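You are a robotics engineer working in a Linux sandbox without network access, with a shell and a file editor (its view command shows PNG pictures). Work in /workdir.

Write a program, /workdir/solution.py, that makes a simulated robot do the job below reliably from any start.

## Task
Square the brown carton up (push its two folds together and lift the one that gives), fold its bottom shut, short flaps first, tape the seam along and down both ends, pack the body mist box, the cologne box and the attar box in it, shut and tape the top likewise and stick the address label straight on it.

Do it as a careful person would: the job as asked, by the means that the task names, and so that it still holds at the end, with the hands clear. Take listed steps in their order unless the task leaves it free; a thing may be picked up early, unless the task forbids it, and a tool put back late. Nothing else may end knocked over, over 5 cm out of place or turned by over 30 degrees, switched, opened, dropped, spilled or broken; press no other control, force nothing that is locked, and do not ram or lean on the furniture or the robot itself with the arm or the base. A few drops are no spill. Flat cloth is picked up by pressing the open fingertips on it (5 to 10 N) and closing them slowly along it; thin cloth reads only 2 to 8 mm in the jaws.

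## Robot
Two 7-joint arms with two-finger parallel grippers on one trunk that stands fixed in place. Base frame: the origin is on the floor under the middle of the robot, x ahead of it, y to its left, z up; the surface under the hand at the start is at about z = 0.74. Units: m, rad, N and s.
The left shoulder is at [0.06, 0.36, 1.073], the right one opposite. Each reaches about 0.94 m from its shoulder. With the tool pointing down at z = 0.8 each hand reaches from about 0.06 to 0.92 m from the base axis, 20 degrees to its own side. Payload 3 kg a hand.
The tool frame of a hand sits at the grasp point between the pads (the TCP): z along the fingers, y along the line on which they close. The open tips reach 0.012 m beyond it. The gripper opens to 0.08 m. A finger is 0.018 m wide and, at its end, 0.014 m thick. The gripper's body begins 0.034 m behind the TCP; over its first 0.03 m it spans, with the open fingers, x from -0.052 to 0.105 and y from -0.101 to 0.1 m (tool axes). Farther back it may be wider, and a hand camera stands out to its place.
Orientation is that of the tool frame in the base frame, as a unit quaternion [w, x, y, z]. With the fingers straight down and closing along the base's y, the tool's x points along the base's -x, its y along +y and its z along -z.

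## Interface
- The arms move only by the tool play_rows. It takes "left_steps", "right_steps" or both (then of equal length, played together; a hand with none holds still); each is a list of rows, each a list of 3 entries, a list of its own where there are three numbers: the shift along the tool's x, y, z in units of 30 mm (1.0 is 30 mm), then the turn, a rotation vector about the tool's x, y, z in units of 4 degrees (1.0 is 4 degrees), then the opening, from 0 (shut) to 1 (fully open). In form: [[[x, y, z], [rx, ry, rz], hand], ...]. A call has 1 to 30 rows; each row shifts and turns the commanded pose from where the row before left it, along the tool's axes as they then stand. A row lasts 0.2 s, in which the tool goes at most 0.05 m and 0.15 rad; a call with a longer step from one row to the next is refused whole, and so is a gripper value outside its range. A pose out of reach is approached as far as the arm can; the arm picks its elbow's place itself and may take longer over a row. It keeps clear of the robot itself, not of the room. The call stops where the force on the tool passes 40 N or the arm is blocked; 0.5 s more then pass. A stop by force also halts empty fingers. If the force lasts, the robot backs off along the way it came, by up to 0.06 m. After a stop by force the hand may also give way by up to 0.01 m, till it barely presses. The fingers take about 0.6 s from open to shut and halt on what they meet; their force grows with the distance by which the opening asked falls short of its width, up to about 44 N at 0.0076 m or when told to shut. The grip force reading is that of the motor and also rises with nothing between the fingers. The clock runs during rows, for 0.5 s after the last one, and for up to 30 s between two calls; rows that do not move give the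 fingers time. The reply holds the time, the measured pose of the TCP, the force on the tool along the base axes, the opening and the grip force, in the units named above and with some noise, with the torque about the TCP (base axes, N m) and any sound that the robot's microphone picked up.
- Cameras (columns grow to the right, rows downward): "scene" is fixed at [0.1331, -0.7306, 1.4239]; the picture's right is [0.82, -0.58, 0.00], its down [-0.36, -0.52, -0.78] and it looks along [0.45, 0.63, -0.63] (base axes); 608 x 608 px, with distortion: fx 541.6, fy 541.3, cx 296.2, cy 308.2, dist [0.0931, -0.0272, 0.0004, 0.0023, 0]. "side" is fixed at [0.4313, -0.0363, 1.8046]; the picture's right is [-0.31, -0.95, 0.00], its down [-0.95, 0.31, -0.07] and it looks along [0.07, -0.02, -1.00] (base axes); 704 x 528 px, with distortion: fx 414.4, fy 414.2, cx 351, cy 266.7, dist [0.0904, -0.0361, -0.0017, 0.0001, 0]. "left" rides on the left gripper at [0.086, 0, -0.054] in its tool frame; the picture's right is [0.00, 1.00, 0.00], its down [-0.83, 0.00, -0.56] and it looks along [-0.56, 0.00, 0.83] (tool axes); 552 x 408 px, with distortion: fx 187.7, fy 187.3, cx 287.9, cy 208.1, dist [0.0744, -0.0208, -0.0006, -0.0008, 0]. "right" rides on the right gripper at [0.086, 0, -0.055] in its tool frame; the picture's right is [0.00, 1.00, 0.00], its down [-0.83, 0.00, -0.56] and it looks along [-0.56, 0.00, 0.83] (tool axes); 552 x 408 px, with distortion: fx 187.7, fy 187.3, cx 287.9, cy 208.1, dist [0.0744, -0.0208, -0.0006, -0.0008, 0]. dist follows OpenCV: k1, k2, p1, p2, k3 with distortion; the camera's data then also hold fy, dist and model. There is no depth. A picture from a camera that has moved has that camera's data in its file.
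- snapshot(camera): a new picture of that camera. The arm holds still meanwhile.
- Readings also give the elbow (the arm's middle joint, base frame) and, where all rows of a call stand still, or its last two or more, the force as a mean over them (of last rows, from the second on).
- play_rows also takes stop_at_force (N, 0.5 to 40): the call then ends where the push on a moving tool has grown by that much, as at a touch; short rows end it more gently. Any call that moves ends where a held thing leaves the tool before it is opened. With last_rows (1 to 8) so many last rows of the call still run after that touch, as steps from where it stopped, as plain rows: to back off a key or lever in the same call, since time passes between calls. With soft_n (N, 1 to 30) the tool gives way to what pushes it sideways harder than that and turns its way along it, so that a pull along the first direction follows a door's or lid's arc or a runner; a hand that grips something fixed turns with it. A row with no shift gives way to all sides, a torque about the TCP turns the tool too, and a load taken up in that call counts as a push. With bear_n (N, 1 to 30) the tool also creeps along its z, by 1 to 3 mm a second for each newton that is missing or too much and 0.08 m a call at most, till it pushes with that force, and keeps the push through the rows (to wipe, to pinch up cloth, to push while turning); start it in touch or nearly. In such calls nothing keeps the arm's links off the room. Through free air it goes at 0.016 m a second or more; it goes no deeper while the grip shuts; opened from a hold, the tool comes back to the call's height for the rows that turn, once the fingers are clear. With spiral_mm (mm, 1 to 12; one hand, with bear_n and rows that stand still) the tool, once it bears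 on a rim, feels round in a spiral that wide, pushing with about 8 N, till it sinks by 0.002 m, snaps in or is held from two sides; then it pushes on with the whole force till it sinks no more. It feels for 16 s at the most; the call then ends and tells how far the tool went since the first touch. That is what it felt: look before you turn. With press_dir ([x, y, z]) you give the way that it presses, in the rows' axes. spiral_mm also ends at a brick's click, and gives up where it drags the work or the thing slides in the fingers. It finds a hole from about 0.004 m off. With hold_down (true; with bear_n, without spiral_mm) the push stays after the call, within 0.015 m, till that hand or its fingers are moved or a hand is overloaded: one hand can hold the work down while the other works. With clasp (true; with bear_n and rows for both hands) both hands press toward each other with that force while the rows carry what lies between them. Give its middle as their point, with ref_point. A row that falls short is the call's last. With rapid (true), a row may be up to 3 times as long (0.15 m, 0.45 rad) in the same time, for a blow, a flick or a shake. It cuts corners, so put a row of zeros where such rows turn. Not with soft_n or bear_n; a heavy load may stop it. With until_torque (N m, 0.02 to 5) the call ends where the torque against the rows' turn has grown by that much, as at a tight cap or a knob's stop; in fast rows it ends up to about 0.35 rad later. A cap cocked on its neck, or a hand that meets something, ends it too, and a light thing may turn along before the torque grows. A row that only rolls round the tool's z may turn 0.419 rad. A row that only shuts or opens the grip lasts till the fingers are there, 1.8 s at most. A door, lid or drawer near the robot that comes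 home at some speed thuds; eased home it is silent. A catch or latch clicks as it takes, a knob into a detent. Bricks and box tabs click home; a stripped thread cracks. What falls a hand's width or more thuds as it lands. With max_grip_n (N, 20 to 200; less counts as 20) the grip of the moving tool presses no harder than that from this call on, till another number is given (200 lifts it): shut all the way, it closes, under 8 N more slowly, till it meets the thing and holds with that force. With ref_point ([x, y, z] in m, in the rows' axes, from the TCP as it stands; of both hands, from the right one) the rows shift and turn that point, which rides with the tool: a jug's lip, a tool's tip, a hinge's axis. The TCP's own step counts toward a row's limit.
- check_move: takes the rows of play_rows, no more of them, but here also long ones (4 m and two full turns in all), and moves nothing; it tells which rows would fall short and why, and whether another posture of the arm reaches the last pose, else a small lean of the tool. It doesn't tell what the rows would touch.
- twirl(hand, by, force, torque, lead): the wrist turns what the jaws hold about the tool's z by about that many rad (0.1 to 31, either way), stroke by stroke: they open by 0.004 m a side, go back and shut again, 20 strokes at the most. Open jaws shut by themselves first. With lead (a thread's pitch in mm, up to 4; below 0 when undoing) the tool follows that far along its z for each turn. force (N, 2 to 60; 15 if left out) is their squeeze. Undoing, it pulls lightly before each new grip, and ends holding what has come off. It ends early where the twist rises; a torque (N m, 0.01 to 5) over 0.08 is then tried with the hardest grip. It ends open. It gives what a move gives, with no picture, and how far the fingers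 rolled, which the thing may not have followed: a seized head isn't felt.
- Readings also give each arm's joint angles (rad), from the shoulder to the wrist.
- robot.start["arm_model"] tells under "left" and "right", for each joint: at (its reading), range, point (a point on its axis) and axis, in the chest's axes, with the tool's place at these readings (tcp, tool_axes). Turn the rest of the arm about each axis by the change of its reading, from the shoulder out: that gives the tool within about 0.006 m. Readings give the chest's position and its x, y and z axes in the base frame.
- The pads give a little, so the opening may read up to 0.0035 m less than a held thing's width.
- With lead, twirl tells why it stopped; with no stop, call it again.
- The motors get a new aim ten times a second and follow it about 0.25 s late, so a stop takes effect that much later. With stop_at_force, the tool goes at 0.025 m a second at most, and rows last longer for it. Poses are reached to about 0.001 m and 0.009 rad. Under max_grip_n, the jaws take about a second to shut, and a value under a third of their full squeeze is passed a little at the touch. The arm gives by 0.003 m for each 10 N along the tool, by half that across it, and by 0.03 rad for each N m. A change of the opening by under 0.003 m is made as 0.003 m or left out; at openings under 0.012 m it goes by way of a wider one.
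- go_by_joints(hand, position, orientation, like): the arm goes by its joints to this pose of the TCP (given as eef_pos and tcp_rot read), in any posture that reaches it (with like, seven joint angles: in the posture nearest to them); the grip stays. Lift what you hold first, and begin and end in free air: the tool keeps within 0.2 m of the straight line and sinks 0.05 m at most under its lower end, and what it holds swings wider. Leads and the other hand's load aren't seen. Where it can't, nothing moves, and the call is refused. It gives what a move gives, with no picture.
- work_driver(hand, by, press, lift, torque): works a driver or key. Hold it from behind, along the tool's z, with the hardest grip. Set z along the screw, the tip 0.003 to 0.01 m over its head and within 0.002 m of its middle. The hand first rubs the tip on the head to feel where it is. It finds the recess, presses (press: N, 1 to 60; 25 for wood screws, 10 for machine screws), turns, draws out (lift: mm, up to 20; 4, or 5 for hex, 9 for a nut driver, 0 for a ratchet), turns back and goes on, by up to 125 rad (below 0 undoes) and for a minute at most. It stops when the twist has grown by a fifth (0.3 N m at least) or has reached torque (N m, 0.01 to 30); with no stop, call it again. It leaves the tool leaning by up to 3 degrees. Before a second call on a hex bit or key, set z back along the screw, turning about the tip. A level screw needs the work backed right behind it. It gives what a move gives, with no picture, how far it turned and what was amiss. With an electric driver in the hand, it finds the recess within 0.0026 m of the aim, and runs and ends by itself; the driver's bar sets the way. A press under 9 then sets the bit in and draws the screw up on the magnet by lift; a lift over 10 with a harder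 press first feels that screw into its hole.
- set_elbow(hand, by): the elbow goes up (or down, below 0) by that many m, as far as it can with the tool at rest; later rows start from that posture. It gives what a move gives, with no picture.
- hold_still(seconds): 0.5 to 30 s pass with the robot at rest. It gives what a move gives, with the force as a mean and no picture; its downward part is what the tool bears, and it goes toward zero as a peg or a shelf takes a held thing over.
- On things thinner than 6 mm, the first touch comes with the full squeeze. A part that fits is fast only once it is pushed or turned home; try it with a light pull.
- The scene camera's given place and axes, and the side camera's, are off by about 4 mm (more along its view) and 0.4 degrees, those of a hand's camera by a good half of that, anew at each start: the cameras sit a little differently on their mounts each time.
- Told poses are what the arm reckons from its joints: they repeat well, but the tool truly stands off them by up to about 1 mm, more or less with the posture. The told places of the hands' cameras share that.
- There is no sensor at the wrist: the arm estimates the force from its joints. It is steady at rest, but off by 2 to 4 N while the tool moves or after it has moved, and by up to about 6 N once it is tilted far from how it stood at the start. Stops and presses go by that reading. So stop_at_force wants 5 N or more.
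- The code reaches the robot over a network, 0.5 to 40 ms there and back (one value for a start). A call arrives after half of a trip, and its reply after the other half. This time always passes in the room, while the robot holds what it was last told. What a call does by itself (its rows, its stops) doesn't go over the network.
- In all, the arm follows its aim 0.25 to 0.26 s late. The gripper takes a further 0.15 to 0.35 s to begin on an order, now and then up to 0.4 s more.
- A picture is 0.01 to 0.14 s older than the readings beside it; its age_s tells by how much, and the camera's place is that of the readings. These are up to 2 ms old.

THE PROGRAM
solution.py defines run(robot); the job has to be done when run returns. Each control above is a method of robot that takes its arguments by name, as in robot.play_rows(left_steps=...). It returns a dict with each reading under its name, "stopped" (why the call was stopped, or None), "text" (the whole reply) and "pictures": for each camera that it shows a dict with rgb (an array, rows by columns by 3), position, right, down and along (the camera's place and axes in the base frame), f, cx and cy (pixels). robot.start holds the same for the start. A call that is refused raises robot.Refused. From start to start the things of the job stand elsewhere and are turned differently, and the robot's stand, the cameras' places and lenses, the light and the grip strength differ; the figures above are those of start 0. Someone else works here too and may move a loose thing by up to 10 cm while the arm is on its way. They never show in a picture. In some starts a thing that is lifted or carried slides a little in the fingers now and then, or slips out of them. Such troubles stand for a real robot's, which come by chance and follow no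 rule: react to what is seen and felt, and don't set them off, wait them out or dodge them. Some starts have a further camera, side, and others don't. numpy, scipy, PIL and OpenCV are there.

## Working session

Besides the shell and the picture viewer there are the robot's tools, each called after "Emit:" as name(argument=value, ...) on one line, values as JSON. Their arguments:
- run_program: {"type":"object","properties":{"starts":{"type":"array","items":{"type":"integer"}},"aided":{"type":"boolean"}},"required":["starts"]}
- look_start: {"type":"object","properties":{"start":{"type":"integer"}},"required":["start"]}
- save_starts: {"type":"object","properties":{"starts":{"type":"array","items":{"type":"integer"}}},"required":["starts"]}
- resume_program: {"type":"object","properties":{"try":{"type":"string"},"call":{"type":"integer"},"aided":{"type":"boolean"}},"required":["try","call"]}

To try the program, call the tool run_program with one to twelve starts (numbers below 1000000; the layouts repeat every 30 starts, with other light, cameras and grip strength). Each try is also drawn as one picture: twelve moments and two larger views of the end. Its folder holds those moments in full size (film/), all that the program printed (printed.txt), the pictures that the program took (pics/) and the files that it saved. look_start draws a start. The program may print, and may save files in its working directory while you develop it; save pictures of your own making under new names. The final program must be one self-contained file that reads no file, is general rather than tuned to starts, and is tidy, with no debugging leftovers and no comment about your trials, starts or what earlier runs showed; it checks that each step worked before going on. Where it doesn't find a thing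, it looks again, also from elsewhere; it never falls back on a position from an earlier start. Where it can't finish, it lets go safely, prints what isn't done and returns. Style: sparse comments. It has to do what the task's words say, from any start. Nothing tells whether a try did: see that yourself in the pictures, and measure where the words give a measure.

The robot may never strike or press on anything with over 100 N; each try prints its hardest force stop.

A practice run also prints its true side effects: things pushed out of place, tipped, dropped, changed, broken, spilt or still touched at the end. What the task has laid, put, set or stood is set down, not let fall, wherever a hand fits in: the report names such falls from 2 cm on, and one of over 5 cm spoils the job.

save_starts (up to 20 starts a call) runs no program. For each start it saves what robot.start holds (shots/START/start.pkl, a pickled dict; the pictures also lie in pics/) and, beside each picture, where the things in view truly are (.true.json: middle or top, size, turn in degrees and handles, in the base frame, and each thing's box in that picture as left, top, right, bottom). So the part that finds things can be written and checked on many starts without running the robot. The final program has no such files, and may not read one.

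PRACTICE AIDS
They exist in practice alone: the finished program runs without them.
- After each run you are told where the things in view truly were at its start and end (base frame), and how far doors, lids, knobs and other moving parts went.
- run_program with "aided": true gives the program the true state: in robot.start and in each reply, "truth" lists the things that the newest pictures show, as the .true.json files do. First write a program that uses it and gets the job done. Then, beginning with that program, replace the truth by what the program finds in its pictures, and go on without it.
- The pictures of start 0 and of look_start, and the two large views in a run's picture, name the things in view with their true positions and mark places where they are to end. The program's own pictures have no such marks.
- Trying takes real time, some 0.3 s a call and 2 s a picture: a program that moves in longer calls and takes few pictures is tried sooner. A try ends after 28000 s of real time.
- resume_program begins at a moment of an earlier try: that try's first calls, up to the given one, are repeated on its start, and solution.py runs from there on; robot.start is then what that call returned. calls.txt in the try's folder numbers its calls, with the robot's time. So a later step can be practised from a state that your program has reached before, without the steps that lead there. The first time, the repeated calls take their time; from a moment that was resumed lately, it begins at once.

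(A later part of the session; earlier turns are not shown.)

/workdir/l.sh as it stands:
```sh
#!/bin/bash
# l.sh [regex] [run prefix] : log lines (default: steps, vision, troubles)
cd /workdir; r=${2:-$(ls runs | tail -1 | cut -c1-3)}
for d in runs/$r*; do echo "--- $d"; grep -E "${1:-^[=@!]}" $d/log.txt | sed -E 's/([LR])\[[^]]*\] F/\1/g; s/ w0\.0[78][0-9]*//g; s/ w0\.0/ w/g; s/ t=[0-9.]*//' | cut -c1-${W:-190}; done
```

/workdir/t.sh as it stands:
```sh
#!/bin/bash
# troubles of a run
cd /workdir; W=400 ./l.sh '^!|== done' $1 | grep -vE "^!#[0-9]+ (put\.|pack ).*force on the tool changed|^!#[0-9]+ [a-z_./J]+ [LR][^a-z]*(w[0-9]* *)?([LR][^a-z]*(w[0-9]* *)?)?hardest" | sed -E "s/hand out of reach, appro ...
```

Emit:
run_program(starts=[78,79,80,81,82,85,88,89,71,74], aided=true)

```text
start 78: the program ran to its end; ended at 949 s after 521 calls; force stops 0; side effects: none; picture: runs/064_start78/film.png
truly, at the start (base frame, m): brown carton middle [0.464, -0.149, 0.742], turned -85.0 degrees; body mist box middle [0.37, 0.132, 0.758], turned -145.0 degrees; brown carton inside top [0.419, -0.154, 0.813], turned -85.0 degrees; cologne box middle [0.508, 0.098, 0.758], turned 21.0 degrees; attar box middle [0.316, 0.286, 0.758], turned -84.0 degrees; address label middle [0.595, 0.002, 0.815], turned -86.0 degrees; brown carton back wall middle [0.477, -0.289, 0.751], turned to 178.0 degrees (shut 90.0, open 0.0); brown carton back top flap middle [0.563, -0.281, 0.751], turned to 0.0 degrees (shut 90.0, open 0.0); brown carton right wall middle [0.479, -0.319, 0.744], turned to 2.0 degrees (shut 90.0, open 0.0); brown carton back bottom flap middle [0.391, -0.297, 0.751], turned to 0.0 degrees (shut 90.0, open 0.0); brown carton right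 top flap middle [0.561, -0.311, 0.744], turned to -0.0 degrees (shut 90.0, open 0.0); brown carton left wall middle [0.461, -0.119, 0.748], turned to 2.0 degrees (shut 90.0, open 0.0); brown carton front top flap middle [0.55, -0.142, 0.742], turned to 0.0 degrees (shut 90.0, open 0.0); brown carton left top flap middle [0.543, -0.112, 0.748], turned to 0.0 degrees (shut 90.0, open 0.0); brown carton right bottom flap middle [0.397, -0.326, 0.744], turned to -0.0 degrees (shut 90.0, open 0.0); brown carton front bottom flap middle [0.378, -0.157, 0.742], turned to 0.0 degrees (shut 90.0, open 0.0)
truly, at the end (base frame, m): brown carton middle [0.462, 0.033, 0.792], turned -163.0 degrees; body mist box middle [0.389, 0.091, 0.765], turned -166.0 degrees; brown carton inside top [0.441, 0.102, 0.748], turned -163.0 degrees; cologne box middle [0.496, 0.122, 0.765], turned 22.0 degrees; attar box middle [0.439, 0.112, 0.761], turned 16.0 degrees; address label middle [0.451, 0.07, 0.845], turned -74.0 degrees; brown carton back top flap middle [0.43, 0.137, 0.843], turned to 90.3 degrees (shut 90.0, open 0.0); brown carton left top flap middle [0.504, 0.121, 0.839], turned to 90.0 degrees (shut 90.0, open 0.0); brown carton back wall middle [0.419, 0.171, 0.792], turned to 90.1 degrees (shut 90.0, open 0.0); red tape gun middle [0.475, -0.489, 0.769], turned -2.0 degrees; brown carton front top flap middle [0.451, 0.067, 0.843], turned to 90.3 degrees (shut 90.0, open 0.0); brown carton left wall middle [0.538, 0.132, 0.792], turned to 89.9 degrees (shut 90.0, open 0.0); brown carton right top flap middle [0.377, 0.083, 0.839], turned to 90.0 degrees (shut 90.0, open 0.0); carton leaflet middle [0.753, -0.318, 0.873], turned -84.0 degrees; brown carton back bottom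 flap middle [0.43, 0.137, 0.742], turned to 90.0 degrees (shut 90.0, open 0.0); brown carton left bottom flap middle [0.504, 0.121, 0.745], turned to 89.7 degrees (shut 90.0, open 0.0)
truly, parts that move: brown carton back wall turns from 90 (shut) to 0 (open) degrees: 178 at the start, 45 to 178 on the way, 90.1 at the end; brown carton back top flap turns from 90 (shut) to 0 (open) degrees: 0 at the start, -79.5 to 90.3 on the way, 90.3 at the end; brown carton right wall turns from 90 (shut) to 0 (open) degrees: 2 at the start, 2 to 135 on the way, 89.9 at the end; brown carton back bottom flap turns from 90 (shut) to 0 (open) degrees: 0 at the start, -1.3 to 90.4 on the way, 90 at the end; brown carton right top flap turns from 90 (shut) to 0 (open) degrees: -0 at the start, -97.7 to 140.6 on the way, 90 at the end; brown carton left wall turns from 90 (shut) to 0 (open) degrees: 2 at the start, 2 to 135 on the way, 89.9 at the end; brown carton front top flap turns from 90 (shut) to 0 (open) degrees: 0 at the start, -77.5 to 90.3 on the way, 90.3 at the end; brown carton left top flap turns from 90 (shut) to 0 (open) degrees: 0 at the start, -97.2 to 140.7 on the way, 90 at the end

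start 79: the program ran to its end; ended at 963 s after 524 calls; force stops 0; side effects: body mist box was let fall 2 cm into its place; cologne box was let fall 2 cm into its place; picture: runs/064_start79/film.png
truly, at the start (base frame, m): brown carton middle [0.421, -0.164, 0.742], turned -92.0 degrees; body mist box middle [0.382, 0.171, 0.758], turned -93.0 degrees; brown carton inside top [0.376, -0.163, 0.813], turned -92.0 degrees; cologne box middle [0.423, 0.055, 0.758], turned 131.0 degrees; attar box middle [0.602, 0.166, 0.758], turned -103.0 degrees; address label middle [0.549, 0.026, 0.815], turned -105.0 degrees; brown carton back top flap middle [0.503, -0.306, 0.751], turned to 0.0 degrees (shut 90.0, open 0.0); brown carton right top flap middle [0.499, -0.336, 0.744], turned to -0.0 degrees (shut 90.0, open 0.0); brown carton back wall middle [0.417, -0.304, 0.751], turned to 178.0 degrees (shut 90.0, open 0.0); brown carton right wall middle [0.416, -0.334, 0.744], turned to 2.0 degrees (shut 90.0, open 0.0); brown carton front top flap middle [0.507, -0.166, 0.742], turned to 0.0 degrees (shut 90.0, open 0.0); red tape gun middle [0.493, -0.521, 0.769], turned 23.0 degrees; brown carton left top flap middle [0.504, -0.136, 0.748], turned to 0.0 degrees (shut 90.0, open 0.0); carton leaflet middle [0.854, -0.343, 0.873], turned -102.0 degrees; brown carton left wall middle [0.422, -0.134, 0.748], turned to 2.0 degrees (shut 90.0, open 0.0); brown carton back bottom flap middle [0.331, -0.302, 0.751], turned to 0.0 degrees (shut 90.0, open 0.0)
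truly, at the end (base frame, m): brown carton middle [0.455, 0.12, 0.792], turned -179.0 degrees; cologne box middle [0.509, 0.198, 0.765], turned 7.0 degrees; attar box middle [0.451, 0.202, 0.761], turned -179.0 degrees; address label middle [0.455, 0.161, 0.845], turned -90.0 degrees; brown carton back top flap middle [0.453, 0.228, 0.843], turned to 90.3 degrees (shut 90.0, open 0.0); brown carton left top flap middle [0.52, 0.194, 0.839], turned to 89.9 degrees (shut 90.0, open 0.0); brown carton right top flap middle [0.388, 0.19, 0.839], turned to 89.9 degrees (shut 90.0, open 0.0); brown carton front top flap middle [0.454, 0.156, 0.843], turned to 90.3 degrees (shut 90.0, open 0.0); brown carton back wall middle [0.452, 0.264, 0.792], turned to 90.0 degrees (shut 90.0, open 0.0); brown carton left wall middle [0.555, 0.195, 0.792], turned to 90.0 degrees (shut 90.0, open 0.0); brown carton right wall middle [0.352, 0.189, 0.792], turned to 90.0 degrees (shut 90.0, open 0.0); brown carton back bottom flap middle [0.453, 0.228, 0.742], turned to 90.0 degrees (shut 90.0, open 0.0); red tape gun middle [0.502, -0.518, 0.769], turned 23.0 degrees; brown carton left bottom flap middle [0.52, 0.194, 0.745], turned to 89.7 degrees (shut 90.0, open 0.0); brown carton front bottom flap middle [0.454, 0.156, 0.742], turned to 90.0 degrees (shut 90.0, open 0.0)
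truly, parts that move: brown carton back top flap turns from 90 (shut) to 0 (open) degrees: 0 at the start, -78.6 to 90.3 on the way, 90.3 at the end; brown carton right top flap turns from 90 (shut) to 0 (open) degrees: -0 at the start, -99.7 to 140.6 on the way, 89.9 at the end; brown carton back wall turns from 90 (shut) to 0 (open) degrees: 178 at the start, 45 to 178 on the way, 90 at the end; brown carton right wall turns from 90 (shut) to 0 (open) degrees: 2 at the start, 2 to 135 on the way, 90 at the end; brown carton front top flap turns from 90 (shut) to 0 (open) degrees: 0 at the start, -80 to 90.4 on the way, 90.3 at the end; brown carton left top flap turns from 90 (shut) to 0 (open) degrees: 0 at the start, -96.3 to 140.8 on the way, 89.9 at the end; brown carton left wall turns from 90 (shut) to 0 (open) degrees: 2 at the start, 2 to 135 on the way, 90 at the end; brown carton back bottom flap turns from 90 (shut) to 0 (open) degrees: 0 at the start, -1.5 to 90.4 on the way, 90 at the end

start 80: the program ran to its end; ended at 932 s after 515 calls; force stops 0; side effects: body mist box was let fall 2 cm into its place; picture: runs/064_start80/film.png
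truly, at the start (base frame, m): brown carton middle [0.4, -0.184, 0.742], turned -87.0 degrees; body mist box middle [0.384, 0.005, 0.758], turned 175.0 degrees; brown carton inside top [0.355, -0.187, 0.813], turned -87.0 degrees; cologne box middle [0.557, 0.024, 0.758], turned -87.0 degrees; attar box middle [0.533, 0.162, 0.758], turned -67.0 degrees; address label middle [0.658, -0.171, 0.815], turned -99.0 degrees; brown carton back top flap middle [0.493, -0.32, 0.751], turned to 0.0 degrees (shut 90.0, open 0.0); brown carton right top flap middle [0.491, -0.35, 0.744], turned to -0.0 degrees (shut 90.0, open 0.0); brown carton back wall middle [0.407, -0.324, 0.751], turned to 178.0 degrees (shut 90.0, open 0.0); brown carton right wall middle [0.409, -0.354, 0.744], turned to 2.0 degrees (shut 90.0, open 0.0); label feeder middle [0.701, -0.177, 0.777], turned -99.0 degrees; brown carton front top flap middle [0.486, -0.18, 0.742], turned to 0.0 degrees (shut 90.0, open 0.0); brown carton left top flap middle [0.48, -0.15, 0.748], turned to 0.0 degrees (shut 90.0, open 0.0); red tape gun middle [0.502, -0.64, 0.769], turned 16.0 degrees; brown carton right bottom flap middle [0.326, -0.358, 0.744], turned to -0.0 degrees (shut 90.0, open 0.0); brown carton back bottom flap middle [0.321, -0.329, 0.751], turned to 0.0 degrees (shut 90.0, open 0.0)
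truly, at the end (base frame, m): brown carton middle [0.515, 0.02, 0.792], turned -176.0 degrees; body mist box middle [0.454, 0.095, 0.765], turned -178.0 degrees; brown carton inside top [0.509, 0.092, 0.748], turned -176.0 degrees; cologne box middle [0.564, 0.098, 0.765], turned 8.0 degrees; attar box middle [0.508, 0.098, 0.761], turned -175.0 degrees; address label middle [0.512, 0.058, 0.845], turned -86.0 degrees; brown carton back top flap middle [0.507, 0.128, 0.843], turned to 90.3 degrees (shut 90.0, open 0.0); brown carton back wall middle [0.504, 0.164, 0.792], turned to 90.1 degrees (shut 90.0, open 0.0); brown carton right top flap middle [0.444, 0.087, 0.839], turned to 90.0 degrees (shut 90.0, open 0.0); brown carton left top flap middle [0.575, 0.097, 0.839], turned to 90.0 degrees (shut 90.0, open 0.0); brown carton front top flap middle [0.512, 0.056, 0.843], turned to 90.3 degrees (shut 90.0, open 0.0); brown carton right wall middle [0.408, 0.085, 0.792], turned to 89.9 degrees (shut 90.0, open 0.0); brown carton left wall middle [0.611, 0.099, 0.792], turned to 89.9 degrees (shut 90.0, open 0.0); brown carton back bottom flap middle [0.507, 0.128, 0.742], turned to 90.0 degrees (shut 90.0, open 0.0); label feeder middle [0.701, -0.177, 0.777], turned -99.0 degrees; brown carton left bottom flap middle [0.575, 0.097, 0.745], turned to 89.7 degrees (shut 90.0, open 0.0)
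truly, parts that move: brown carton back top flap turns from 90 (shut) to 0 (open) degrees: 0 at the start, -78.9 to 90.3 on the way, 90.3 at the end; brown carton right top flap turns from 90 (shut) to 0 (open) degrees: -0 at the start, -99.1 to 140.7 on the way, 90 at the end; brown carton back wall turns from 90 (shut) to 0 (open) degrees: 178 at the start, 45 to 178 on the way, 90.1 at the end; brown carton right wall turns from 90 (shut) to 0 (open) degrees: 2 at the start, 2 to 135 on the way, 89.9 at the end; brown carton front top flap turns from 90 (shut) to 0 (open) degrees: 0 at the start, -79.7 to 90.4 on the way, 90.3 at the end; brown carton left top flap turns from 90 (shut) to 0 (open) degrees: 0 at the start, -97.7 to 140 on the way, 90 at the end; brown carton right bottom flap turns from 90 (shut) to 0 (open) degrees: -0 at the start, -0 to 157 on the way, 89.9 at the end; brown carton back bottom flap turns from 90 (shut) to 0 (open) degrees: 0 at the start, 0 to 90.4 on the way, 90 at the end

start 81: the program ran to its end; ended at 944 s after 515 calls; force stops 0; side effects: body mist box was let fall 2 cm into its place; cologne box was let fall 2 cm into its place; attar box was let fall 2 cm into its place; picture: runs/064_start81/film.png
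truly, at the start (base frame, m): brown carton middle [0.454, -0.159, 0.742], turned -51.0 degrees; body mist box middle [0.533, 0.206, 0.758], turned 75.0 degrees; brown carton inside top [0.419, -0.187, 0.813], turned -51.0 degrees; cologne box middle [0.546, 0.051, 0.758], turned -66.0 degrees; attar box middle [0.409, 0.199, 0.758], turned 153.0 degrees; address label middle [0.674, 0.081, 0.815], turned -53.0 degrees; brown carton back wall middle [0.542, -0.267, 0.751], turned to 178.0 degrees (shut 90.0, open 0.0); brown carton left wall middle [0.435, -0.135, 0.748], turned to 2.0 degrees (shut 90.0, open 0.0); brown carton back bottom flap middle [0.475, -0.322, 0.751], turned to 0.0 degrees (shut 90.0, open 0.0); brown carton back top flap middle [0.609, -0.213, 0.751], turned to 0.0 degrees (shut 90.0, open 0.0); brown carton front bottom flap middle [0.387, -0.213, 0.742], turned to 0.0 degrees (shut 90.0, open 0.0); brown carton left bottom flap middle [0.371, -0.187, 0.748], turned to 0.0 degrees (shut 90.0, open 0.0); brown carton front top flap middle [0.521, -0.104, 0.742], turned to 0.0 degrees (shut 90.0, open 0.0); brown carton left top flap middle [0.499, -0.083, 0.748], turned to 0.0 degrees (shut 90.0, open 0.0); brown carton right bottom flap middle [0.497, -0.343, 0.744], turned to -0.0 degrees (shut 90.0, open 0.0); label feeder middle [0.708, 0.107, 0.777], turned -53.0 degrees
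truly, at the end (base frame, m): brown carton middle [0.453, 0.141, 0.792], turned -176.0 degrees; body mist box middle [0.391, 0.215, 0.765], turned -178.0 degrees; cologne box middle [0.501, 0.218, 0.765], turned 9.0 degrees; attar box middle [0.445, 0.226, 0.761], turned 5.0 degrees; address label middle [0.45, 0.18, 0.845], turned -86.0 degrees; brown carton back top flap middle [0.445, 0.248, 0.843], turned to 90.3 degrees (shut 90.0, open 0.0); brown carton left top flap middle [0.514, 0.217, 0.839], turned to 90.0 degrees (shut 90.0, open 0.0); brown carton front top flap middle [0.45, 0.176, 0.843], turned to 90.3 degrees (shut 90.0, open 0.0); brown carton right top flap middle [0.382, 0.208, 0.839], turned to 90.0 degrees (shut 90.0, open 0.0); brown carton back wall middle [0.443, 0.284, 0.792], turned to 90.1 degrees (shut 90.0, open 0.0); brown carton left wall middle [0.549, 0.22, 0.792], turned to 89.9 degrees (shut 90.0, open 0.0); brown carton right wall middle [0.346, 0.205, 0.792], turned to 89.9 degrees (shut 90.0, open 0.0); brown carton back bottom flap middle [0.445, 0.248, 0.742], turned to 90.0 degrees (shut 90.0, open 0.0); brown carton left bottom flap middle [0.514, 0.217, 0.745], turned to 89.7 degrees (shut 90.0, open 0.0); brown carton front bottom flap middle [0.45, 0.176, 0.742], turned to 90.0 degrees (shut 90.0, open 0.0); red tape gun middle [0.634, -0.526, 0.769], turned 28.0 degrees
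truly, parts that move: brown carton back wall turns from 90 (shut) to 0 (open) degrees: 178 at the start, 45 to 178 on the way, 90.1 at the end; brown carton left wall turns from 90 (shut) to 0 (open) degrees: 2 at the start, 2 to 135 on the way, 89.9 at the end; brown carton back bottom flap turns from 90 (shut) to 0 (open) degrees: 0 at the start, -1.3 to 90.3 on the way, 90 at the end; brown carton back top flap turns from 90 (shut) to 0 (open) degrees: 0 at the start, -78.4 to 90.3 on the way, 90.3 at the end; brown carton front bottom flap turns from 90 (shut) to 0 (open) degrees: 0 at the start, -1.3 to 90.3 on the way, 90 at the end; brown carton left bottom flap turns from 90 (shut) to 0 (open) degrees: 0 at the start, 0 to 149.4 on the way, 89.7 at the end; brown carton front top flap turns from 90 (shut) to 0 (open) degrees: 0 at the start, -78.2 to 90.3 on the way, 90.3 at the end; brown carton left top flap turns from 90 (shut) to 0 (open) degrees: 0 at the start, -96.6 to 137.7 on the way, 90 at the end

start 82: the program ran to its end; ended at 1064 s after 602 calls; force stops 0; side effects: cologne box was let fall 2 cm into its place; picture: runs/064_start82/film.png
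truly, at the start (base frame, m): body mist box middle [0.445, 0.163, 0.758], turned -51.0 degrees; brown carton inside top [0.359, -0.108, 0.813], turned -78.0 degrees; cologne box middle [0.591, 0.179, 0.758], turned -90.0 degrees; attar box middle [0.311, 0.082, 0.758], turned -91.0 degrees; address label middle [0.635, 0.027, 0.815], turned -81.0 degrees; brown carton back top flap middle [0.516, -0.218, 0.751], turned to 0.0 degrees (shut 90.0, open 0.0); brown carton back wall middle [0.432, -0.236, 0.751], turned to 178.0 degrees (shut 90.0, open 0.0); brown carton right top flap middle [0.518, -0.249, 0.744], turned to -0.0 degrees (shut 90.0, open 0.0); label feeder middle [0.678, 0.034, 0.777], turned -81.0 degrees; brown carton right wall middle [0.438, -0.266, 0.744], turned to 2.0 degrees (shut 90.0, open 0.0); brown carton front top flap middle [0.487, -0.082, 0.742], turned to 0.0 degrees (shut 90.0, open 0.0); brown carton left top flap middle [0.477, -0.053, 0.748], turned to 0.0 degrees (shut 90.0, open 0.0); brown carton left wall middle [0.397, -0.07, 0.748], turned to 2.0 degrees (shut 90.0, open 0.0); brown carton back bottom flap middle [0.347, -0.254, 0.751], turned to 0.0 degrees (shut 90.0, open 0.0); brown carton right bottom flap middle [0.357, -0.283, 0.744], turned to -0.0 degrees (shut 90.0, open 0.0); brown carton front bottom flap middle [0.318, -0.117, 0.742], turned to 0.0 degrees (shut 90.0, open 0.0)
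truly, at the end (base frame, m): brown carton middle [0.46, 0.034, 0.792], turned -160.0 degrees; body mist box middle [0.383, 0.088, 0.765], turned 19.0 degrees; brown carton inside top [0.435, 0.101, 0.748], turned -160.0 degrees; cologne box middle [0.487, 0.124, 0.765], turned 26.0 degrees; attar box middle [0.432, 0.108, 0.761], turned -160.0 degrees; address label middle [0.448, 0.073, 0.845], turned -69.0 degrees; brown carton back top flap middle [0.423, 0.135, 0.843], turned to 90.3 degrees (shut 90.0, open 0.0); brown carton left top flap middle [0.497, 0.125, 0.839], turned to 90.0 degrees (shut 90.0, open 0.0); brown carton back wall middle [0.41, 0.169, 0.792], turned to 90.0 degrees (shut 90.0, open 0.0); brown carton left wall middle [0.531, 0.137, 0.792], turned to 90.0 degrees (shut 90.0, open 0.0); brown carton front top flap middle [0.448, 0.067, 0.843], turned to 90.3 degrees (shut 90.0, open 0.0); red tape gun middle [0.548, -0.476, 0.769], turned 2.0 degrees; brown carton right top flap middle [0.373, 0.078, 0.839], turned to 90.0 degrees (shut 90.0, open 0.0); brown carton left bottom flap middle [0.497, 0.125, 0.745], turned to 89.7 degrees (shut 90.0, open 0.0); brown carton back bottom flap middle [0.423, 0.135, 0.742], turned to 90.0 degrees (shut 90.0, open 0.0); brown carton right wall middle [0.34, 0.066, 0.792], turned to 90.0 degrees (shut 90.0, open 0.0)
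truly, parts that move: brown carton back top flap turns from 90 (shut) to 0 (open) degrees: 0 at the start, -78.8 to 90.3 on the way, 90.3 at the end; brown carton back wall turns from 90 (shut) to 0 (open) degrees: 178 at the start, 45 to 178 on the way, 90 at the end; brown carton right top flap turns from 90 (shut) to 0 (open) degrees: -0 at the start, -97.8 to 140 on the way, 90 at the end; brown carton right wall turns from 90 (shut) to 0 (open) degrees: 2 at the start, 2 to 135 on the way, 90 at the end; brown carton front top flap turns from 90 (shut) to 0 (open) degrees: 0 at the start, -78.1 to 90.3 on the way, 90.3 at the end; brown carton left top flap turns from 90 (shut) to 0 (open) degrees: 0 at the start, -96.8 to 140.7 on the way, 90 at the end; brown carton left wall turns from 90 (shut) to 0 (open) degrees: 2 at the start, 2 to 135 on the way, 90 at the end; brown carton back bottom flap turns from 90 (shut) to 0 (open) degrees: 0 at the start, -1.4 to 90.4 on the way, 90 at the end

start 85: the program ran to its end; ended at 928 s after 513 calls; force stops 0; side effects: none; picture: runs/064_start85/film.png
truly, at the start (base frame, m): brown carton middle [0.454, -0.103, 0.742], turned -66.0 degrees; body mist box middle [0.377, 0.075, 0.758], turned -92.0 degrees; brown carton inside top [0.414, -0.121, 0.813], turned -66.0 degrees; cologne box middle [0.371, 0.17, 0.758], turned 127.0 degrees; attar box middle [0.495, 0.188, 0.758], turned -136.0 degrees; address label middle [0.635, 0.029, 0.815], turned -50.0 degrees; brown carton back top flap middle [0.591, -0.195, 0.751], turned to 0.0 degrees (shut 90.0, open 0.0); brown carton right top flap middle [0.6, -0.224, 0.744], turned to -0.0 degrees (shut 90.0, open 0.0); brown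 carton back wall middle [0.512, -0.23, 0.751], turned to 178.0 degrees (shut 90.0, open 0.0); brown carton right wall middle [0.525, -0.258, 0.744], turned to 2.0 degrees (shut 90.0, open 0.0); brown carton front top flap middle [0.533, -0.067, 0.742], turned to 0.0 degrees (shut 90.0, open 0.0); brown carton back bottom flap middle [0.434, -0.266, 0.751], turned to 0.0 degrees (shut 90.0, open 0.0); label feeder middle [0.668, 0.057, 0.777], turned -50.0 degrees; brown carton right bottom flap middle [0.45, -0.292, 0.744], turned to -0.0 degrees (shut 90.0, open 0.0); brown carton left top flap middle [0.517, -0.041, 0.748], turned to 0.0 degrees (shut 90.0, open 0.0); brown carton left wall middle [0.442, -0.076, 0.748], turned to 2.0 degrees (shut 90.0, open 0.0)
truly, at the end (base frame, m): brown carton middle [0.488, 0.101, 0.792], turned -179.0 degrees; body mist box middle [0.432, 0.18, 0.765], turned -1.0 degrees; brown carton inside top [0.486, 0.173, 0.748], turned -179.0 degrees; cologne box middle [0.542, 0.177, 0.765], turned -174.0 degrees; attar box middle [0.486, 0.186, 0.761], turned -179.0 degrees; address label middle [0.488, 0.139, 0.845], turned -90.0 degrees; brown carton back top flap middle [0.486, 0.209, 0.843], turned to 90.3 degrees (shut 90.0, open 0.0); brown carton right top flap middle [0.42, 0.171, 0.839], turned to 90.0 degrees (shut 90.0, open 0.0); brown carton left top flap middle [0.552, 0.174, 0.839], turned to 90.0 degrees (shut 90.0, open 0.0); brown carton back wall middle [0.485, 0.245, 0.792], turned to 90.0 degrees (shut 90.0, open 0.0); brown carton front top flap middle [0.487, 0.137, 0.843], turned to 90.3 degrees (shut 90.0, open 0.0); brown carton right wall middle [0.384, 0.171, 0.792], turned to 90.0 degrees (shut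 90.0, open 0.0); brown carton left wall middle [0.588, 0.175, 0.792], turned to 90.0 degrees (shut 90.0, open 0.0); brown carton back bottom flap middle [0.486, 0.209, 0.742], turned to 90.0 degrees (shut 90.0, open 0.0); brown carton left bottom flap middle [0.552, 0.174, 0.745], turned to 89.7 degrees (shut 90.0, open 0.0); brown carton front bottom flap middle [0.487, 0.137, 0.742], turned to 90.0 degrees (shut 90.0, open 0.0)
truly, parts that move: brown carton back top flap turns from 90 (shut) to 0 (open) degrees: 0 at the start, -79.1 to 90.3 on the way, 90.3 at the end; brown carton right top flap turns from 90 (shut) to 0 (open) degrees: -0 at the start, -97.3 to 140.5 on the way, 90 at the end; brown carton back wall turns from 90 (shut) to 0 (open) degrees: 178 at the start, 45 to 178 on the way, 90 at the end; brown carton right wall turns from 90 (shut) to 0 (open) degrees: 2 at the start, 2 to 135 on the way, 90 at the end; brown carton front top flap turns from 90 (shut) to 0 (open) degrees: 0 at the start, -78.4 to 90.3 on the way, 90.3 at the end; brown carton back bottom flap turns from 90 (shut) to 0 (open) degrees: 0 at the start, -1.4 to 90.3 on the way, 90 at the end; brown carton right bottom flap turns from 90 (shut) to 0 (open) degrees: -0 at the start, -0 to 156.6 on the way, 89.8 at the end; brown carton left top flap turns from 90 (shut) to 0 (open) degrees: 0 at the start, -97.7 to 140.8 on the way, 90 at the end

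start 88: the program ran to its end; ended at 961 s after 525 calls; force stops 0; side effects: none; picture: runs/064_start88/film.png
truly, at the start (base frame, m): brown carton middle [0.577, -0.218, 0.742], turned -106.0 degrees; body mist box middle [0.639, -0.031, 0.758], turned 97.0 degrees; brown carton inside top [0.534, -0.206, 0.813], turned -106.0 degrees; cologne box middle [0.586, 0.174, 0.758], turned 45.0 degrees; attar box middle [0.462, 0.038, 0.758], turned 43.0 degrees; address label middle [0.76, -0.007, 0.815], turned -102.0 degrees; brown carton back wall middle [0.538, -0.353, 0.751], turned to 178.0 degrees (shut 90.0, open 0.0); brown carton back top flap middle [0.621, -0.376, 0.751], turned to 0.0 degrees (shut 90.0, open 0.0); brown carton right wall middle [0.53, -0.382, 0.744], turned to 2.0 degrees (shut 90.0, open 0.0); brown carton right top flap middle [0.609, -0.404, 0.744], turned to -0.0 degrees (shut 90.0, open 0.0); brown carton back bottom flap middle [0.455, -0.329, 0.751], turned to 0.0 degrees (shut 90.0, open 0.0); brown carton right bottom flap middle [0.45, -0.359, 0.744], turned to -0.0 degrees (shut 90.0, open 0.0); brown carton front top flap middle [0.66, -0.242, 0.742], turned to 0.0 degrees (shut 90.0, open 0.0); brown carton left wall middle [0.585, -0.189, 0.748], turned to 2.0 degrees (shut 90.0, open 0.0); brown carton left top flap middle [0.664, -0.212, 0.748], turned to 0.0 degrees (shut 90.0, open 0.0); brown carton front bottom flap middle [0.494, -0.194, 0.742], turned to 0.0 degrees (shut 90.0, open 0.0)
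truly, at the end (base frame, m): brown carton middle [0.512, 0.029, 0.792], turned -179.0 degrees; body mist box middle [0.456, 0.106, 0.765], turned 179.0 degrees; cologne box middle [0.567, 0.107, 0.765], turned 6.0 degrees; attar box middle [0.51, 0.111, 0.761], turned 1.0 degrees; address label middle [0.511, 0.068, 0.845], turned -90.0 degrees; brown carton back top flap middle [0.51, 0.137, 0.843], turned to 90.3 degrees (shut 90.0, open 0.0); brown carton back wall middle [0.509, 0.173, 0.792], turned to 90.1 degrees (shut 90.0, open 0.0); brown carton right top flap middle [0.445, 0.1, 0.839], turned to 90.0 degrees (shut 90.0, open 0.0); brown carton left top flap middle [0.577, 0.103, 0.839], turned to 90.0 degrees (shut 90.0, open 0.0); brown carton front top flap middle [0.511, 0.065, 0.843], turned to 90.3 degrees (shut 90.0, open 0.0); brown carton right wall middle [0.409, 0.1, 0.792], turned to 89.9 degrees (shut 90.0, open 0.0); brown carton left wall middle [0.613, 0.103, 0.792], turned to 89.9 degrees (shut 90.0, open 0.0); brown carton back bottom flap middle [0.51, 0.137, 0.742], turned to 90.0 degrees (shut 90.0, open 0.0); brown carton left bottom flap middle [0.577, 0.103, 0.745], turned to 89.7 degrees (shut 90.0, open 0.0); brown carton front bottom flap middle [0.511, 0.065, 0.742], turned to 90.0 degrees (shut 90.0, open 0.0)
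truly, parts that move: brown carton back wall turns from 90 (shut) to 0 (open) degrees: 178 at the start, 45 to 178 on the way, 90.1 at the end; brown carton back top flap turns from 90 (shut) to 0 (open) degrees: 0 at the start, -78 to 90.3 on the way, 90.3 at the end; brown carton right wall turns from 90 (shut) to 0 (open) degrees: 2 at the start, 2 to 135 on the way, 89.9 at the end; brown carton right top flap turns from 90 (shut) to 0 (open) degrees: -0 at the start, -98 to 140.6 on the way, 90 at the end; brown carton back bottom flap turns from 90 (shut) to 0 (open) degrees: 0 at the start, 0 to 90.4 on the way, 90 at the end; brown carton right bottom flap turns from 90 (shut) to 0 (open) degrees: -0 at the start, -0 to 155 on the way, 89.9 at the end; brown carton front top flap turns from 90 (shut) to 0 (open) degrees: 0 at the start, -78.5 to 90.4 on the way, 90.3 at the end; brown carton left wall turns from 90 (shut) to 0 (open) degrees: 2 at the start, 2 to 135 on the way, 89.9 at the end

start 89: the program ran to its end; ended at 666 s after 403 calls; force stops 0; side effects: none; picture: runs/064_start89/film.png
truly, at the start (base frame, m): brown carton middle [0.495, -0.19, 0.742], turned -90.0 degrees; body mist box middle [0.433, -0.021, 0.758], turned 74.0 degrees; brown carton inside top [0.45, -0.19, 0.813], turned -90.0 degrees; cologne box middle [0.574, -0.021, 0.758], turned 149.0 degrees; attar box middle [0.436, 0.154, 0.758], turned 40.0 degrees; address label middle [0.688, -0.06, 0.815], turned -90.0 degrees; brown carton back wall middle [0.495, -0.33, 0.751], turned to 178.0 degrees (shut 90.0, open 0.0); brown carton back top flap middle [0.581, -0.33, 0.751], turned to 0.0 degrees (shut 90.0, open 0.0); brown carton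 right wall middle [0.495, -0.36, 0.744], turned to 2.0 degrees (shut 90.0, open 0.0); brown carton right top flap middle [0.577, -0.36, 0.744], turned to -0.0 degrees (shut 90.0, open 0.0); brown carton back bottom flap middle [0.409, -0.33, 0.751], turned to 0.0 degrees (shut 90.0, open 0.0); brown carton right bottom flap middle [0.412, -0.36, 0.744], turned to -0.0 degrees (shut 90.0, open 0.0); label feeder middle [0.731, -0.06, 0.777], turned -90.0 degrees; brown carton front top flap middle [0.581, -0.19, 0.742], turned to 0.0 degrees (shut 90.0, open 0.0); red tape gun middle [0.554, -0.606, 0.769], turned 10.0 degrees; brown carton left wall middle [0.495, -0.16, 0.748], turned to 2.0 degrees (shut 90.0, open 0.0)
truly, at the end (base frame, m): brown carton middle [0.562, -0.004, 0.792], turned -150.0 degrees; body mist box middle [0.688, 0.15, 0.766], turned 126.0 degrees; brown carton inside top [0.526, 0.058, 0.748], turned -150.0 degrees; cologne box middle [0.822, 0.161, 0.758], turned -135.0 degrees; attar box middle [0.43, 0.31, 0.758], turned 180.0 degrees; address label middle [0.688, -0.06, 0.815], turned -90.0 degrees; brown carton back top flap middle [0.479, 0.141, 0.87], turned to -40.7 degrees (shut 90.0, open 0.0); brown carton left top flap middle [0.639, 0.123, 0.862], turned to -50.8 degrees (shut 90.0, open 0.0); brown carton back wall middle [0.491, 0.121, 0.792], turned to 89.3 degrees (shut 90.0, open 0.0); brown carton front top flap middle [0.573, -0.024, 0.871], turned to -39.4 degrees (shut 90.0, open 0.0); brown carton left wall middle [0.614, 0.11, 0.792], turned to 90.7 degrees (shut 90.0, open 0.0); brown carton right top flap middle [0.414, -0.007, 0.861], turned to -51.5 degrees (shut 90.0, open 0.0); brown carton back bottom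 flap middle [0.509, 0.09, 0.742], turned to 90.2 degrees (shut 90.0, open 0.0); brown carton left bottom flap middle [0.583, 0.092, 0.746], turned to 89.9 degrees (shut 90.0, open 0.0); red tape gun middle [0.562, -0.605, 0.769], turned 10.0 degrees; brown carton right wall middle [0.438, 0.007, 0.792], turned to 90.7 degrees (shut 90.0, open 0.0)
truly, parts that move: brown carton back wall turns from 90 (shut) to 0 (open) degrees: 178 at the start, 45 to 178 on the way, 89.3 at the end; brown carton back top flap turns from 90 (shut) to 0 (open) degrees: 0 at the start, -79.2 to 7.8 on the way, -40.7 at the end; brown carton right wall turns from 90 (shut) to 0 (open) degrees: 2 at the start, 2 to 135 on the way, 90.7 at the end; brown carton right top flap turns from 90 (shut) to 0 (open) degrees: -0 at the start, -98.1 to -0 on the way, -51.5 at the end; brown carton back bottom flap turns from 90 (shut) to 0 (open) degrees: 0 at the start, -1.4 to 90.4 on the way, 90.2 at the end; brown carton right bottom flap turns from 90 (shut) to 0 (open) degrees: -0 at the start, -0 to 154.7 on the way, 89.9 at the end; brown carton front top flap turns from 90 (shut) to 0 (open) degrees: 0 at the start, -76.9 to 3.4 on the way, -39.4 at the end; brown carton left wall turns from 90 (shut) to 0 (open) degrees: 2 at the start, 2 to 135 on the way, 90.7 at the end
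Stopped at 6 packing the body mist box not found: body mist box

start 71: the program ran to its end; ended at 602 s after 340 calls; force stops 0; side effects: none; picture: runs/064_start71/film.png
truly, at the start (base frame, m): brown carton middle [0.421, -0.121, 0.742], turned -95.0 degrees; body mist box middle [0.349, 0.096, 0.758], turned 69.0 degrees; brown carton inside top [0.377, -0.117, 0.813], turned -95.0 degrees; cologne box middle [0.524, 0.059, 0.758], turned 87.0 degrees; attar box middle [0.379, 0.224, 0.758], turned 108.0 degrees; address label middle [0.638, 0.04, 0.815], turned -90.0 degrees; brown carton back top flap middle [0.494, -0.268, 0.751], turned to 0.0 degrees (shut 90.0, open 0.0); brown carton front top flap middle [0.507, -0.129, 0.742], turned to 0.0 degrees (shut 90.0, open 0.0); carton leaflet middle [0.889, -0.28, 0.873], turned -90.0 degrees; label feeder middle [0.681, 0.04, 0.777], turned -90.0 degrees; brown carton left top flap middle [0.506, -0.099, 0.748], turned to 0.0 degrees (shut 90.0, open 0.0); brown carton back wall middle [0.408, -0.26, 0.751], turned to 178.0 degrees (shut 90.0, open 0.0); red tape gun middle [0.504, -0.506, 0.769], turned 10.0 degrees; brown carton left wall middle [0.424, -0.091, 0.748], turned to 2.0 degrees (shut 90.0, open 0.0); brown carton back bottom flap middle [0.322, -0.252, 0.751], turned to 0.0 degrees (shut 90.0, open 0.0); brown carton front bottom flap middle [0.335, -0.113, 0.742], turned to 0.0 degrees (shut 90.0, open 0.0)
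truly, at the end (base frame, m): brown carton middle [0.433, 0.017, 0.861], turned -150.0 degrees; body mist box middle [0.82, 0.4, 0.758], turned 0.0 degrees; brown carton inside top [0.469, -0.045, 0.906], turned -150.0 degrees; cologne box middle [0.73, 0.399, 0.758], turned 0.0 degrees; attar box middle [0.46, 0.4, 0.758], turned 135.0 degrees; address label middle [0.638, 0.04, 0.815], turned -90.0 degrees; brown carton back bottom flap middle [0.49, -0.074, 0.912], turned to 90.3 degrees (shut 90.0, open 0.0); brown carton right bottom flap middle [0.412, -0.076, 0.908], turned to 90.0 degrees (shut 90.0, open 0.0); brown carton back wall middle [0.508, -0.105, 0.861], turned to 88.6 degrees (shut 90.0, open 0.0); brown carton right wall middle [0.382, -0.095, 0.861], turned to 91.4 degrees (shut 90.0, open 0.0); red tape gun middle [0.335, -0.281, 0.769], turned -4.0 degrees; brown carton front bottom flap middle [0.45, -0.014, 0.912], turned to 90.3 degrees (shut 90.0, open 0.0); brown carton left bottom flap middle [0.528, -0.012, 0.908], turned to 90.0 degrees (shut 90.0, open 0.0); brown carton back top flap middle [0.508, -0.105, 0.775], turned to 0.8 degrees (shut 90.0, open 0.0); brown carton right top flap middle [0.382, -0.095, 0.779], turned to -0.0 degrees (shut 90.0, open 0.0); brown carton left wall middle [0.558, 0.007, 0.861], turned to 91.4 degrees (shut 90.0, open 0.0)
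truly, parts that move: brown carton back top flap turns from 90 (shut) to 0 (open) degrees: 0 at the start, 0 to 10 on the way, 0.8 at the end; brown carton front top flap turns from 90 (shut) to 0 (open) degrees: 0 at the start, -0.9 to 2.9 on the way, 0.3 at the end; brown carton left top flap turns from 90 (shut) to 0 (open) degrees: 0 at the start, 0 to 0 on the way, 0 at the end; brown carton back wall turns from 90 (shut) to 0 (open) degrees: 178 at the start, 45 to 178 on the way, 88.6 at the end; brown carton left wall turns from 90 (shut) to 0 (open) degrees: 2 at the start, 2 to 135 on the way, 91.4 at the end; brown carton back bottom flap turns from 90 (shut) to 0 (open) degrees: 0 at the start, -0.4 to 90.4 on the way, 90.3 at the end; brown carton front bottom flap turns from 90 (shut) to 0 (open) degrees: 0 at the start, -0.4 to 90.4 on the way, 90.3 at the end; brown carton right wall turns from 90 (shut) to 0 (open) degrees: 2 at the start, 2 to 135 on the way, 91.4 at the end
Stopped at 3 shutting and taping the bottom Failed('not found: tape gun')

start 74: the program ran to its end; ended at 911 s after 498 calls; force stops 0; side effects: cologne box was let fall 2 cm into its place; picture: runs/064_start74/film.png
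truly, at the start (base frame, m): brown carton middle [0.479, -0.077, 0.742], turned -96.0 degrees; body mist box middle [0.333, 0.146, 0.758], turned 177.0 degrees; brown carton inside top [0.434, -0.072, 0.813], turned -96.0 degrees; cologne box middle [0.485, 0.117, 0.758], turned -125.0 degrees; attar box middle [0.475, 0.289, 0.758], turned 69.0 degrees; address label middle [0.616, 0.124, 0.815], turned -64.0 degrees; brown carton back top flap middle [0.549, -0.225, 0.751], turned to 0.0 degrees (shut 90.0, open 0.0); carton leaflet middle [0.809, -0.249, 0.873], turned -79.0 degrees; brown carton right top flap middle [0.542, -0.255, 0.744], turned to -0.0 degrees (shut 90.0, open 0.0); brown carton back wall middle [0.463, -0.216, 0.751], turned to 178.0 degrees (shut 90.0, open 0.0); brown carton front top flap middle [0.564, -0.086, 0.742], turned to 0.0 degrees (shut 90.0, open 0.0); brown carton right wall middle [0.46, -0.246, 0.744], turned to 2.0 degrees (shut 90.0, open 0.0); brown carton left top flap middle [0.564, -0.056, 0.748], turned to 0.0 degrees (shut 90.0, open 0.0); brown carton left wall middle [0.482, -0.047, 0.748], turned to 2.0 degrees (shut 90.0, open 0.0); brown carton back bottom flap middle [0.377, -0.206, 0.751], turned to 0.0 degrees (shut 90.0, open 0.0); brown carton right bottom flap middle [0.378, -0.236, 0.744], turned to -0.0 degrees (shut 90.0, open 0.0)
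truly, at the end (base frame, m): brown carton middle [0.425, 0.14, 0.792], turned -171.0 degrees; body mist box middle [0.359, 0.209, 0.765], turned -174.0 degrees; brown carton inside top [0.414, 0.211, 0.748], turned -171.0 degrees; cologne box middle [0.468, 0.225, 0.765], turned 13.0 degrees; attar box middle [0.412, 0.222, 0.761], turned 8.0 degrees; address label middle [0.42, 0.179, 0.845], turned -82.0 degrees; brown carton back top flap middle [0.409, 0.247, 0.843], turned to 90.3 degrees (shut 90.0, open 0.0); brown carton left top flap middle [0.48, 0.222, 0.839], turned to 90.0 degrees (shut 90.0, open 0.0); brown carton front top flap middle [0.419, 0.175, 0.843], turned to 90.3 degrees (shut 90.0, open 0.0); brown carton right top flap middle [0.349, 0.201, 0.839], turned to 90.0 degrees (shut 90.0, open 0.0); brown carton back wall middle [0.403, 0.282, 0.792], turned to 89.8 degrees (shut 90.0, open 0.0); brown carton left wall middle [0.515, 0.227, 0.792], turned to 90.2 degrees (shut 90.0, open 0.0); red tape gun middle [0.468, -0.487, 0.769], turned 8.0 degrees; brown carton left bottom flap middle [0.48, 0.222, 0.745], turned to 89.7 degrees (shut 90.0, open 0.0); brown carton back bottom flap middle [0.409, 0.247, 0.742], turned to 90.0 degrees (shut 90.0, open 0.0); brown carton right wall middle [0.313, 0.196, 0.792], turned to 90.2 degrees (shut 90.0, open 0.0)
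truly, parts that move: brown carton back top flap turns from 90 (shut) to 0 (open) degrees: 0 at the start, -78.1 to 90.3 on the way, 90.3 at the end; brown carton right top flap turns from 90 (shut) to 0 (open) degrees: -0 at the start, -97.9 to 138.5 on the way, 90 at the end; brown carton back wall turns from 90 (shut) to 0 (open) degrees: 178 at the start, 45 to 178 on the way, 89.8 at the end; brown carton front top flap turns from 90 (shut) to 0 (open) degrees: 0 at the start, -79.5 to 90.3 on the way, 90.3 at the end; brown carton right wall turns from 90 (shut) to 0 (open) degrees: 2 at the start, 2 to 135 on the way, 90.2 at the end; brown carton left top flap turns from 90 (shut) to 0 (open) degrees: 0 at the start, -97.2 to 140.8 on the way, 90 at the end; brown carton left wall turns from 90 (shut) to 0 (open) degrees: 2 at the start, 2 to 135 on the way, 90.2 at the end; brown carton back bottom flap turns from 90 (shut) to 0 (open) degrees: 0 at the start, -1.4 to 90.4 on the way, 90 at the end
```

```bash
cd /workdir; ./t.sh 064 | head -60
```

```text
--- runs/064_start71
!#41 carry.put L[1,0,1] w331 heard: thud SLIP | cologn=[615,208,758]y49t0
!FAILED SLIP park put carry reach travel
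!#217 carry.put R[-1,-3,0] w heard: thud SLIP | gun=[363,-243,788]y-14t33
!FAILED SLIP; the comm shut tape put carry reach travel
!FAILED not found: tape gun park find_lost survey
!FAILED not found: tape gun park find_lost survey
!FAILED not found: tape gun park find_lost survey
!#295 fetch_gun.find_lost R[0,-3,1] right OOR: row 6 (row 6: the arm would meet the robot's body; short by 0.016 m and 0.0 rad) 
!FAILED a pose was out of reach park find_lost fetch_gun reach
!FAILED not found: tape gun park find_lost survey
!FAILED not found: tape gun park find_lost survey
!FAILED not found: tape gun shut settle make_room park find_lost survey
!STOP 3 KeyError(Failed('not found: tape gun'))
--- runs/064_start74
!#240 go_by_joints REFUSED it found no way there; nothing moved
== done real 1285
--- runs/064_start78
== done real 1335
--- runs/064_start79
!#262 go_by_joints REFUSED it found no way there; nothing moved
== done real 1319
--- runs/064_start80
== done real 1305
--- runs/064_start81
== done real 1320
--- runs/064_start82
!FAILED the tape did not stick shut tape roll_tape roll
!#372 carry.pack L[-1,1,-1] w276 SLIP | attar =[741,305,758]y-89t0
!FAILED SLIP pack carry reach rise
== done real 1484
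--- runs/064_start85
== done real 1309
--- runs/064_start88
!#282 take.take_box L[-1,-1,-1] left OOR: row 16 (row 16: joint 7 at its end (1 is at the shoulder); short by 0.004 m and 0. 
!FAILED a pose was out of reach pack take_box take
== done real 1344
--- runs/064_start89
!#268 carry.pack L[2,-1,1] w129 heard: thud SLIP | carton=[562,-4,792]y-150t90 body m=[688,150,766]y126t90
!FAILED SLIP pack carry reach travel
!FAILED not found: body mist box pack find_lost survey
!FAILED not found: body mist box pack find_lost survey
!FAILED not found: body mist box pack find_lost survey
!FAILED not found: body mist box pack find_lost survey
!FAILED not found: body mist box pack find_lost survey
!STOP 6 Failed('not found: body mist box')
```

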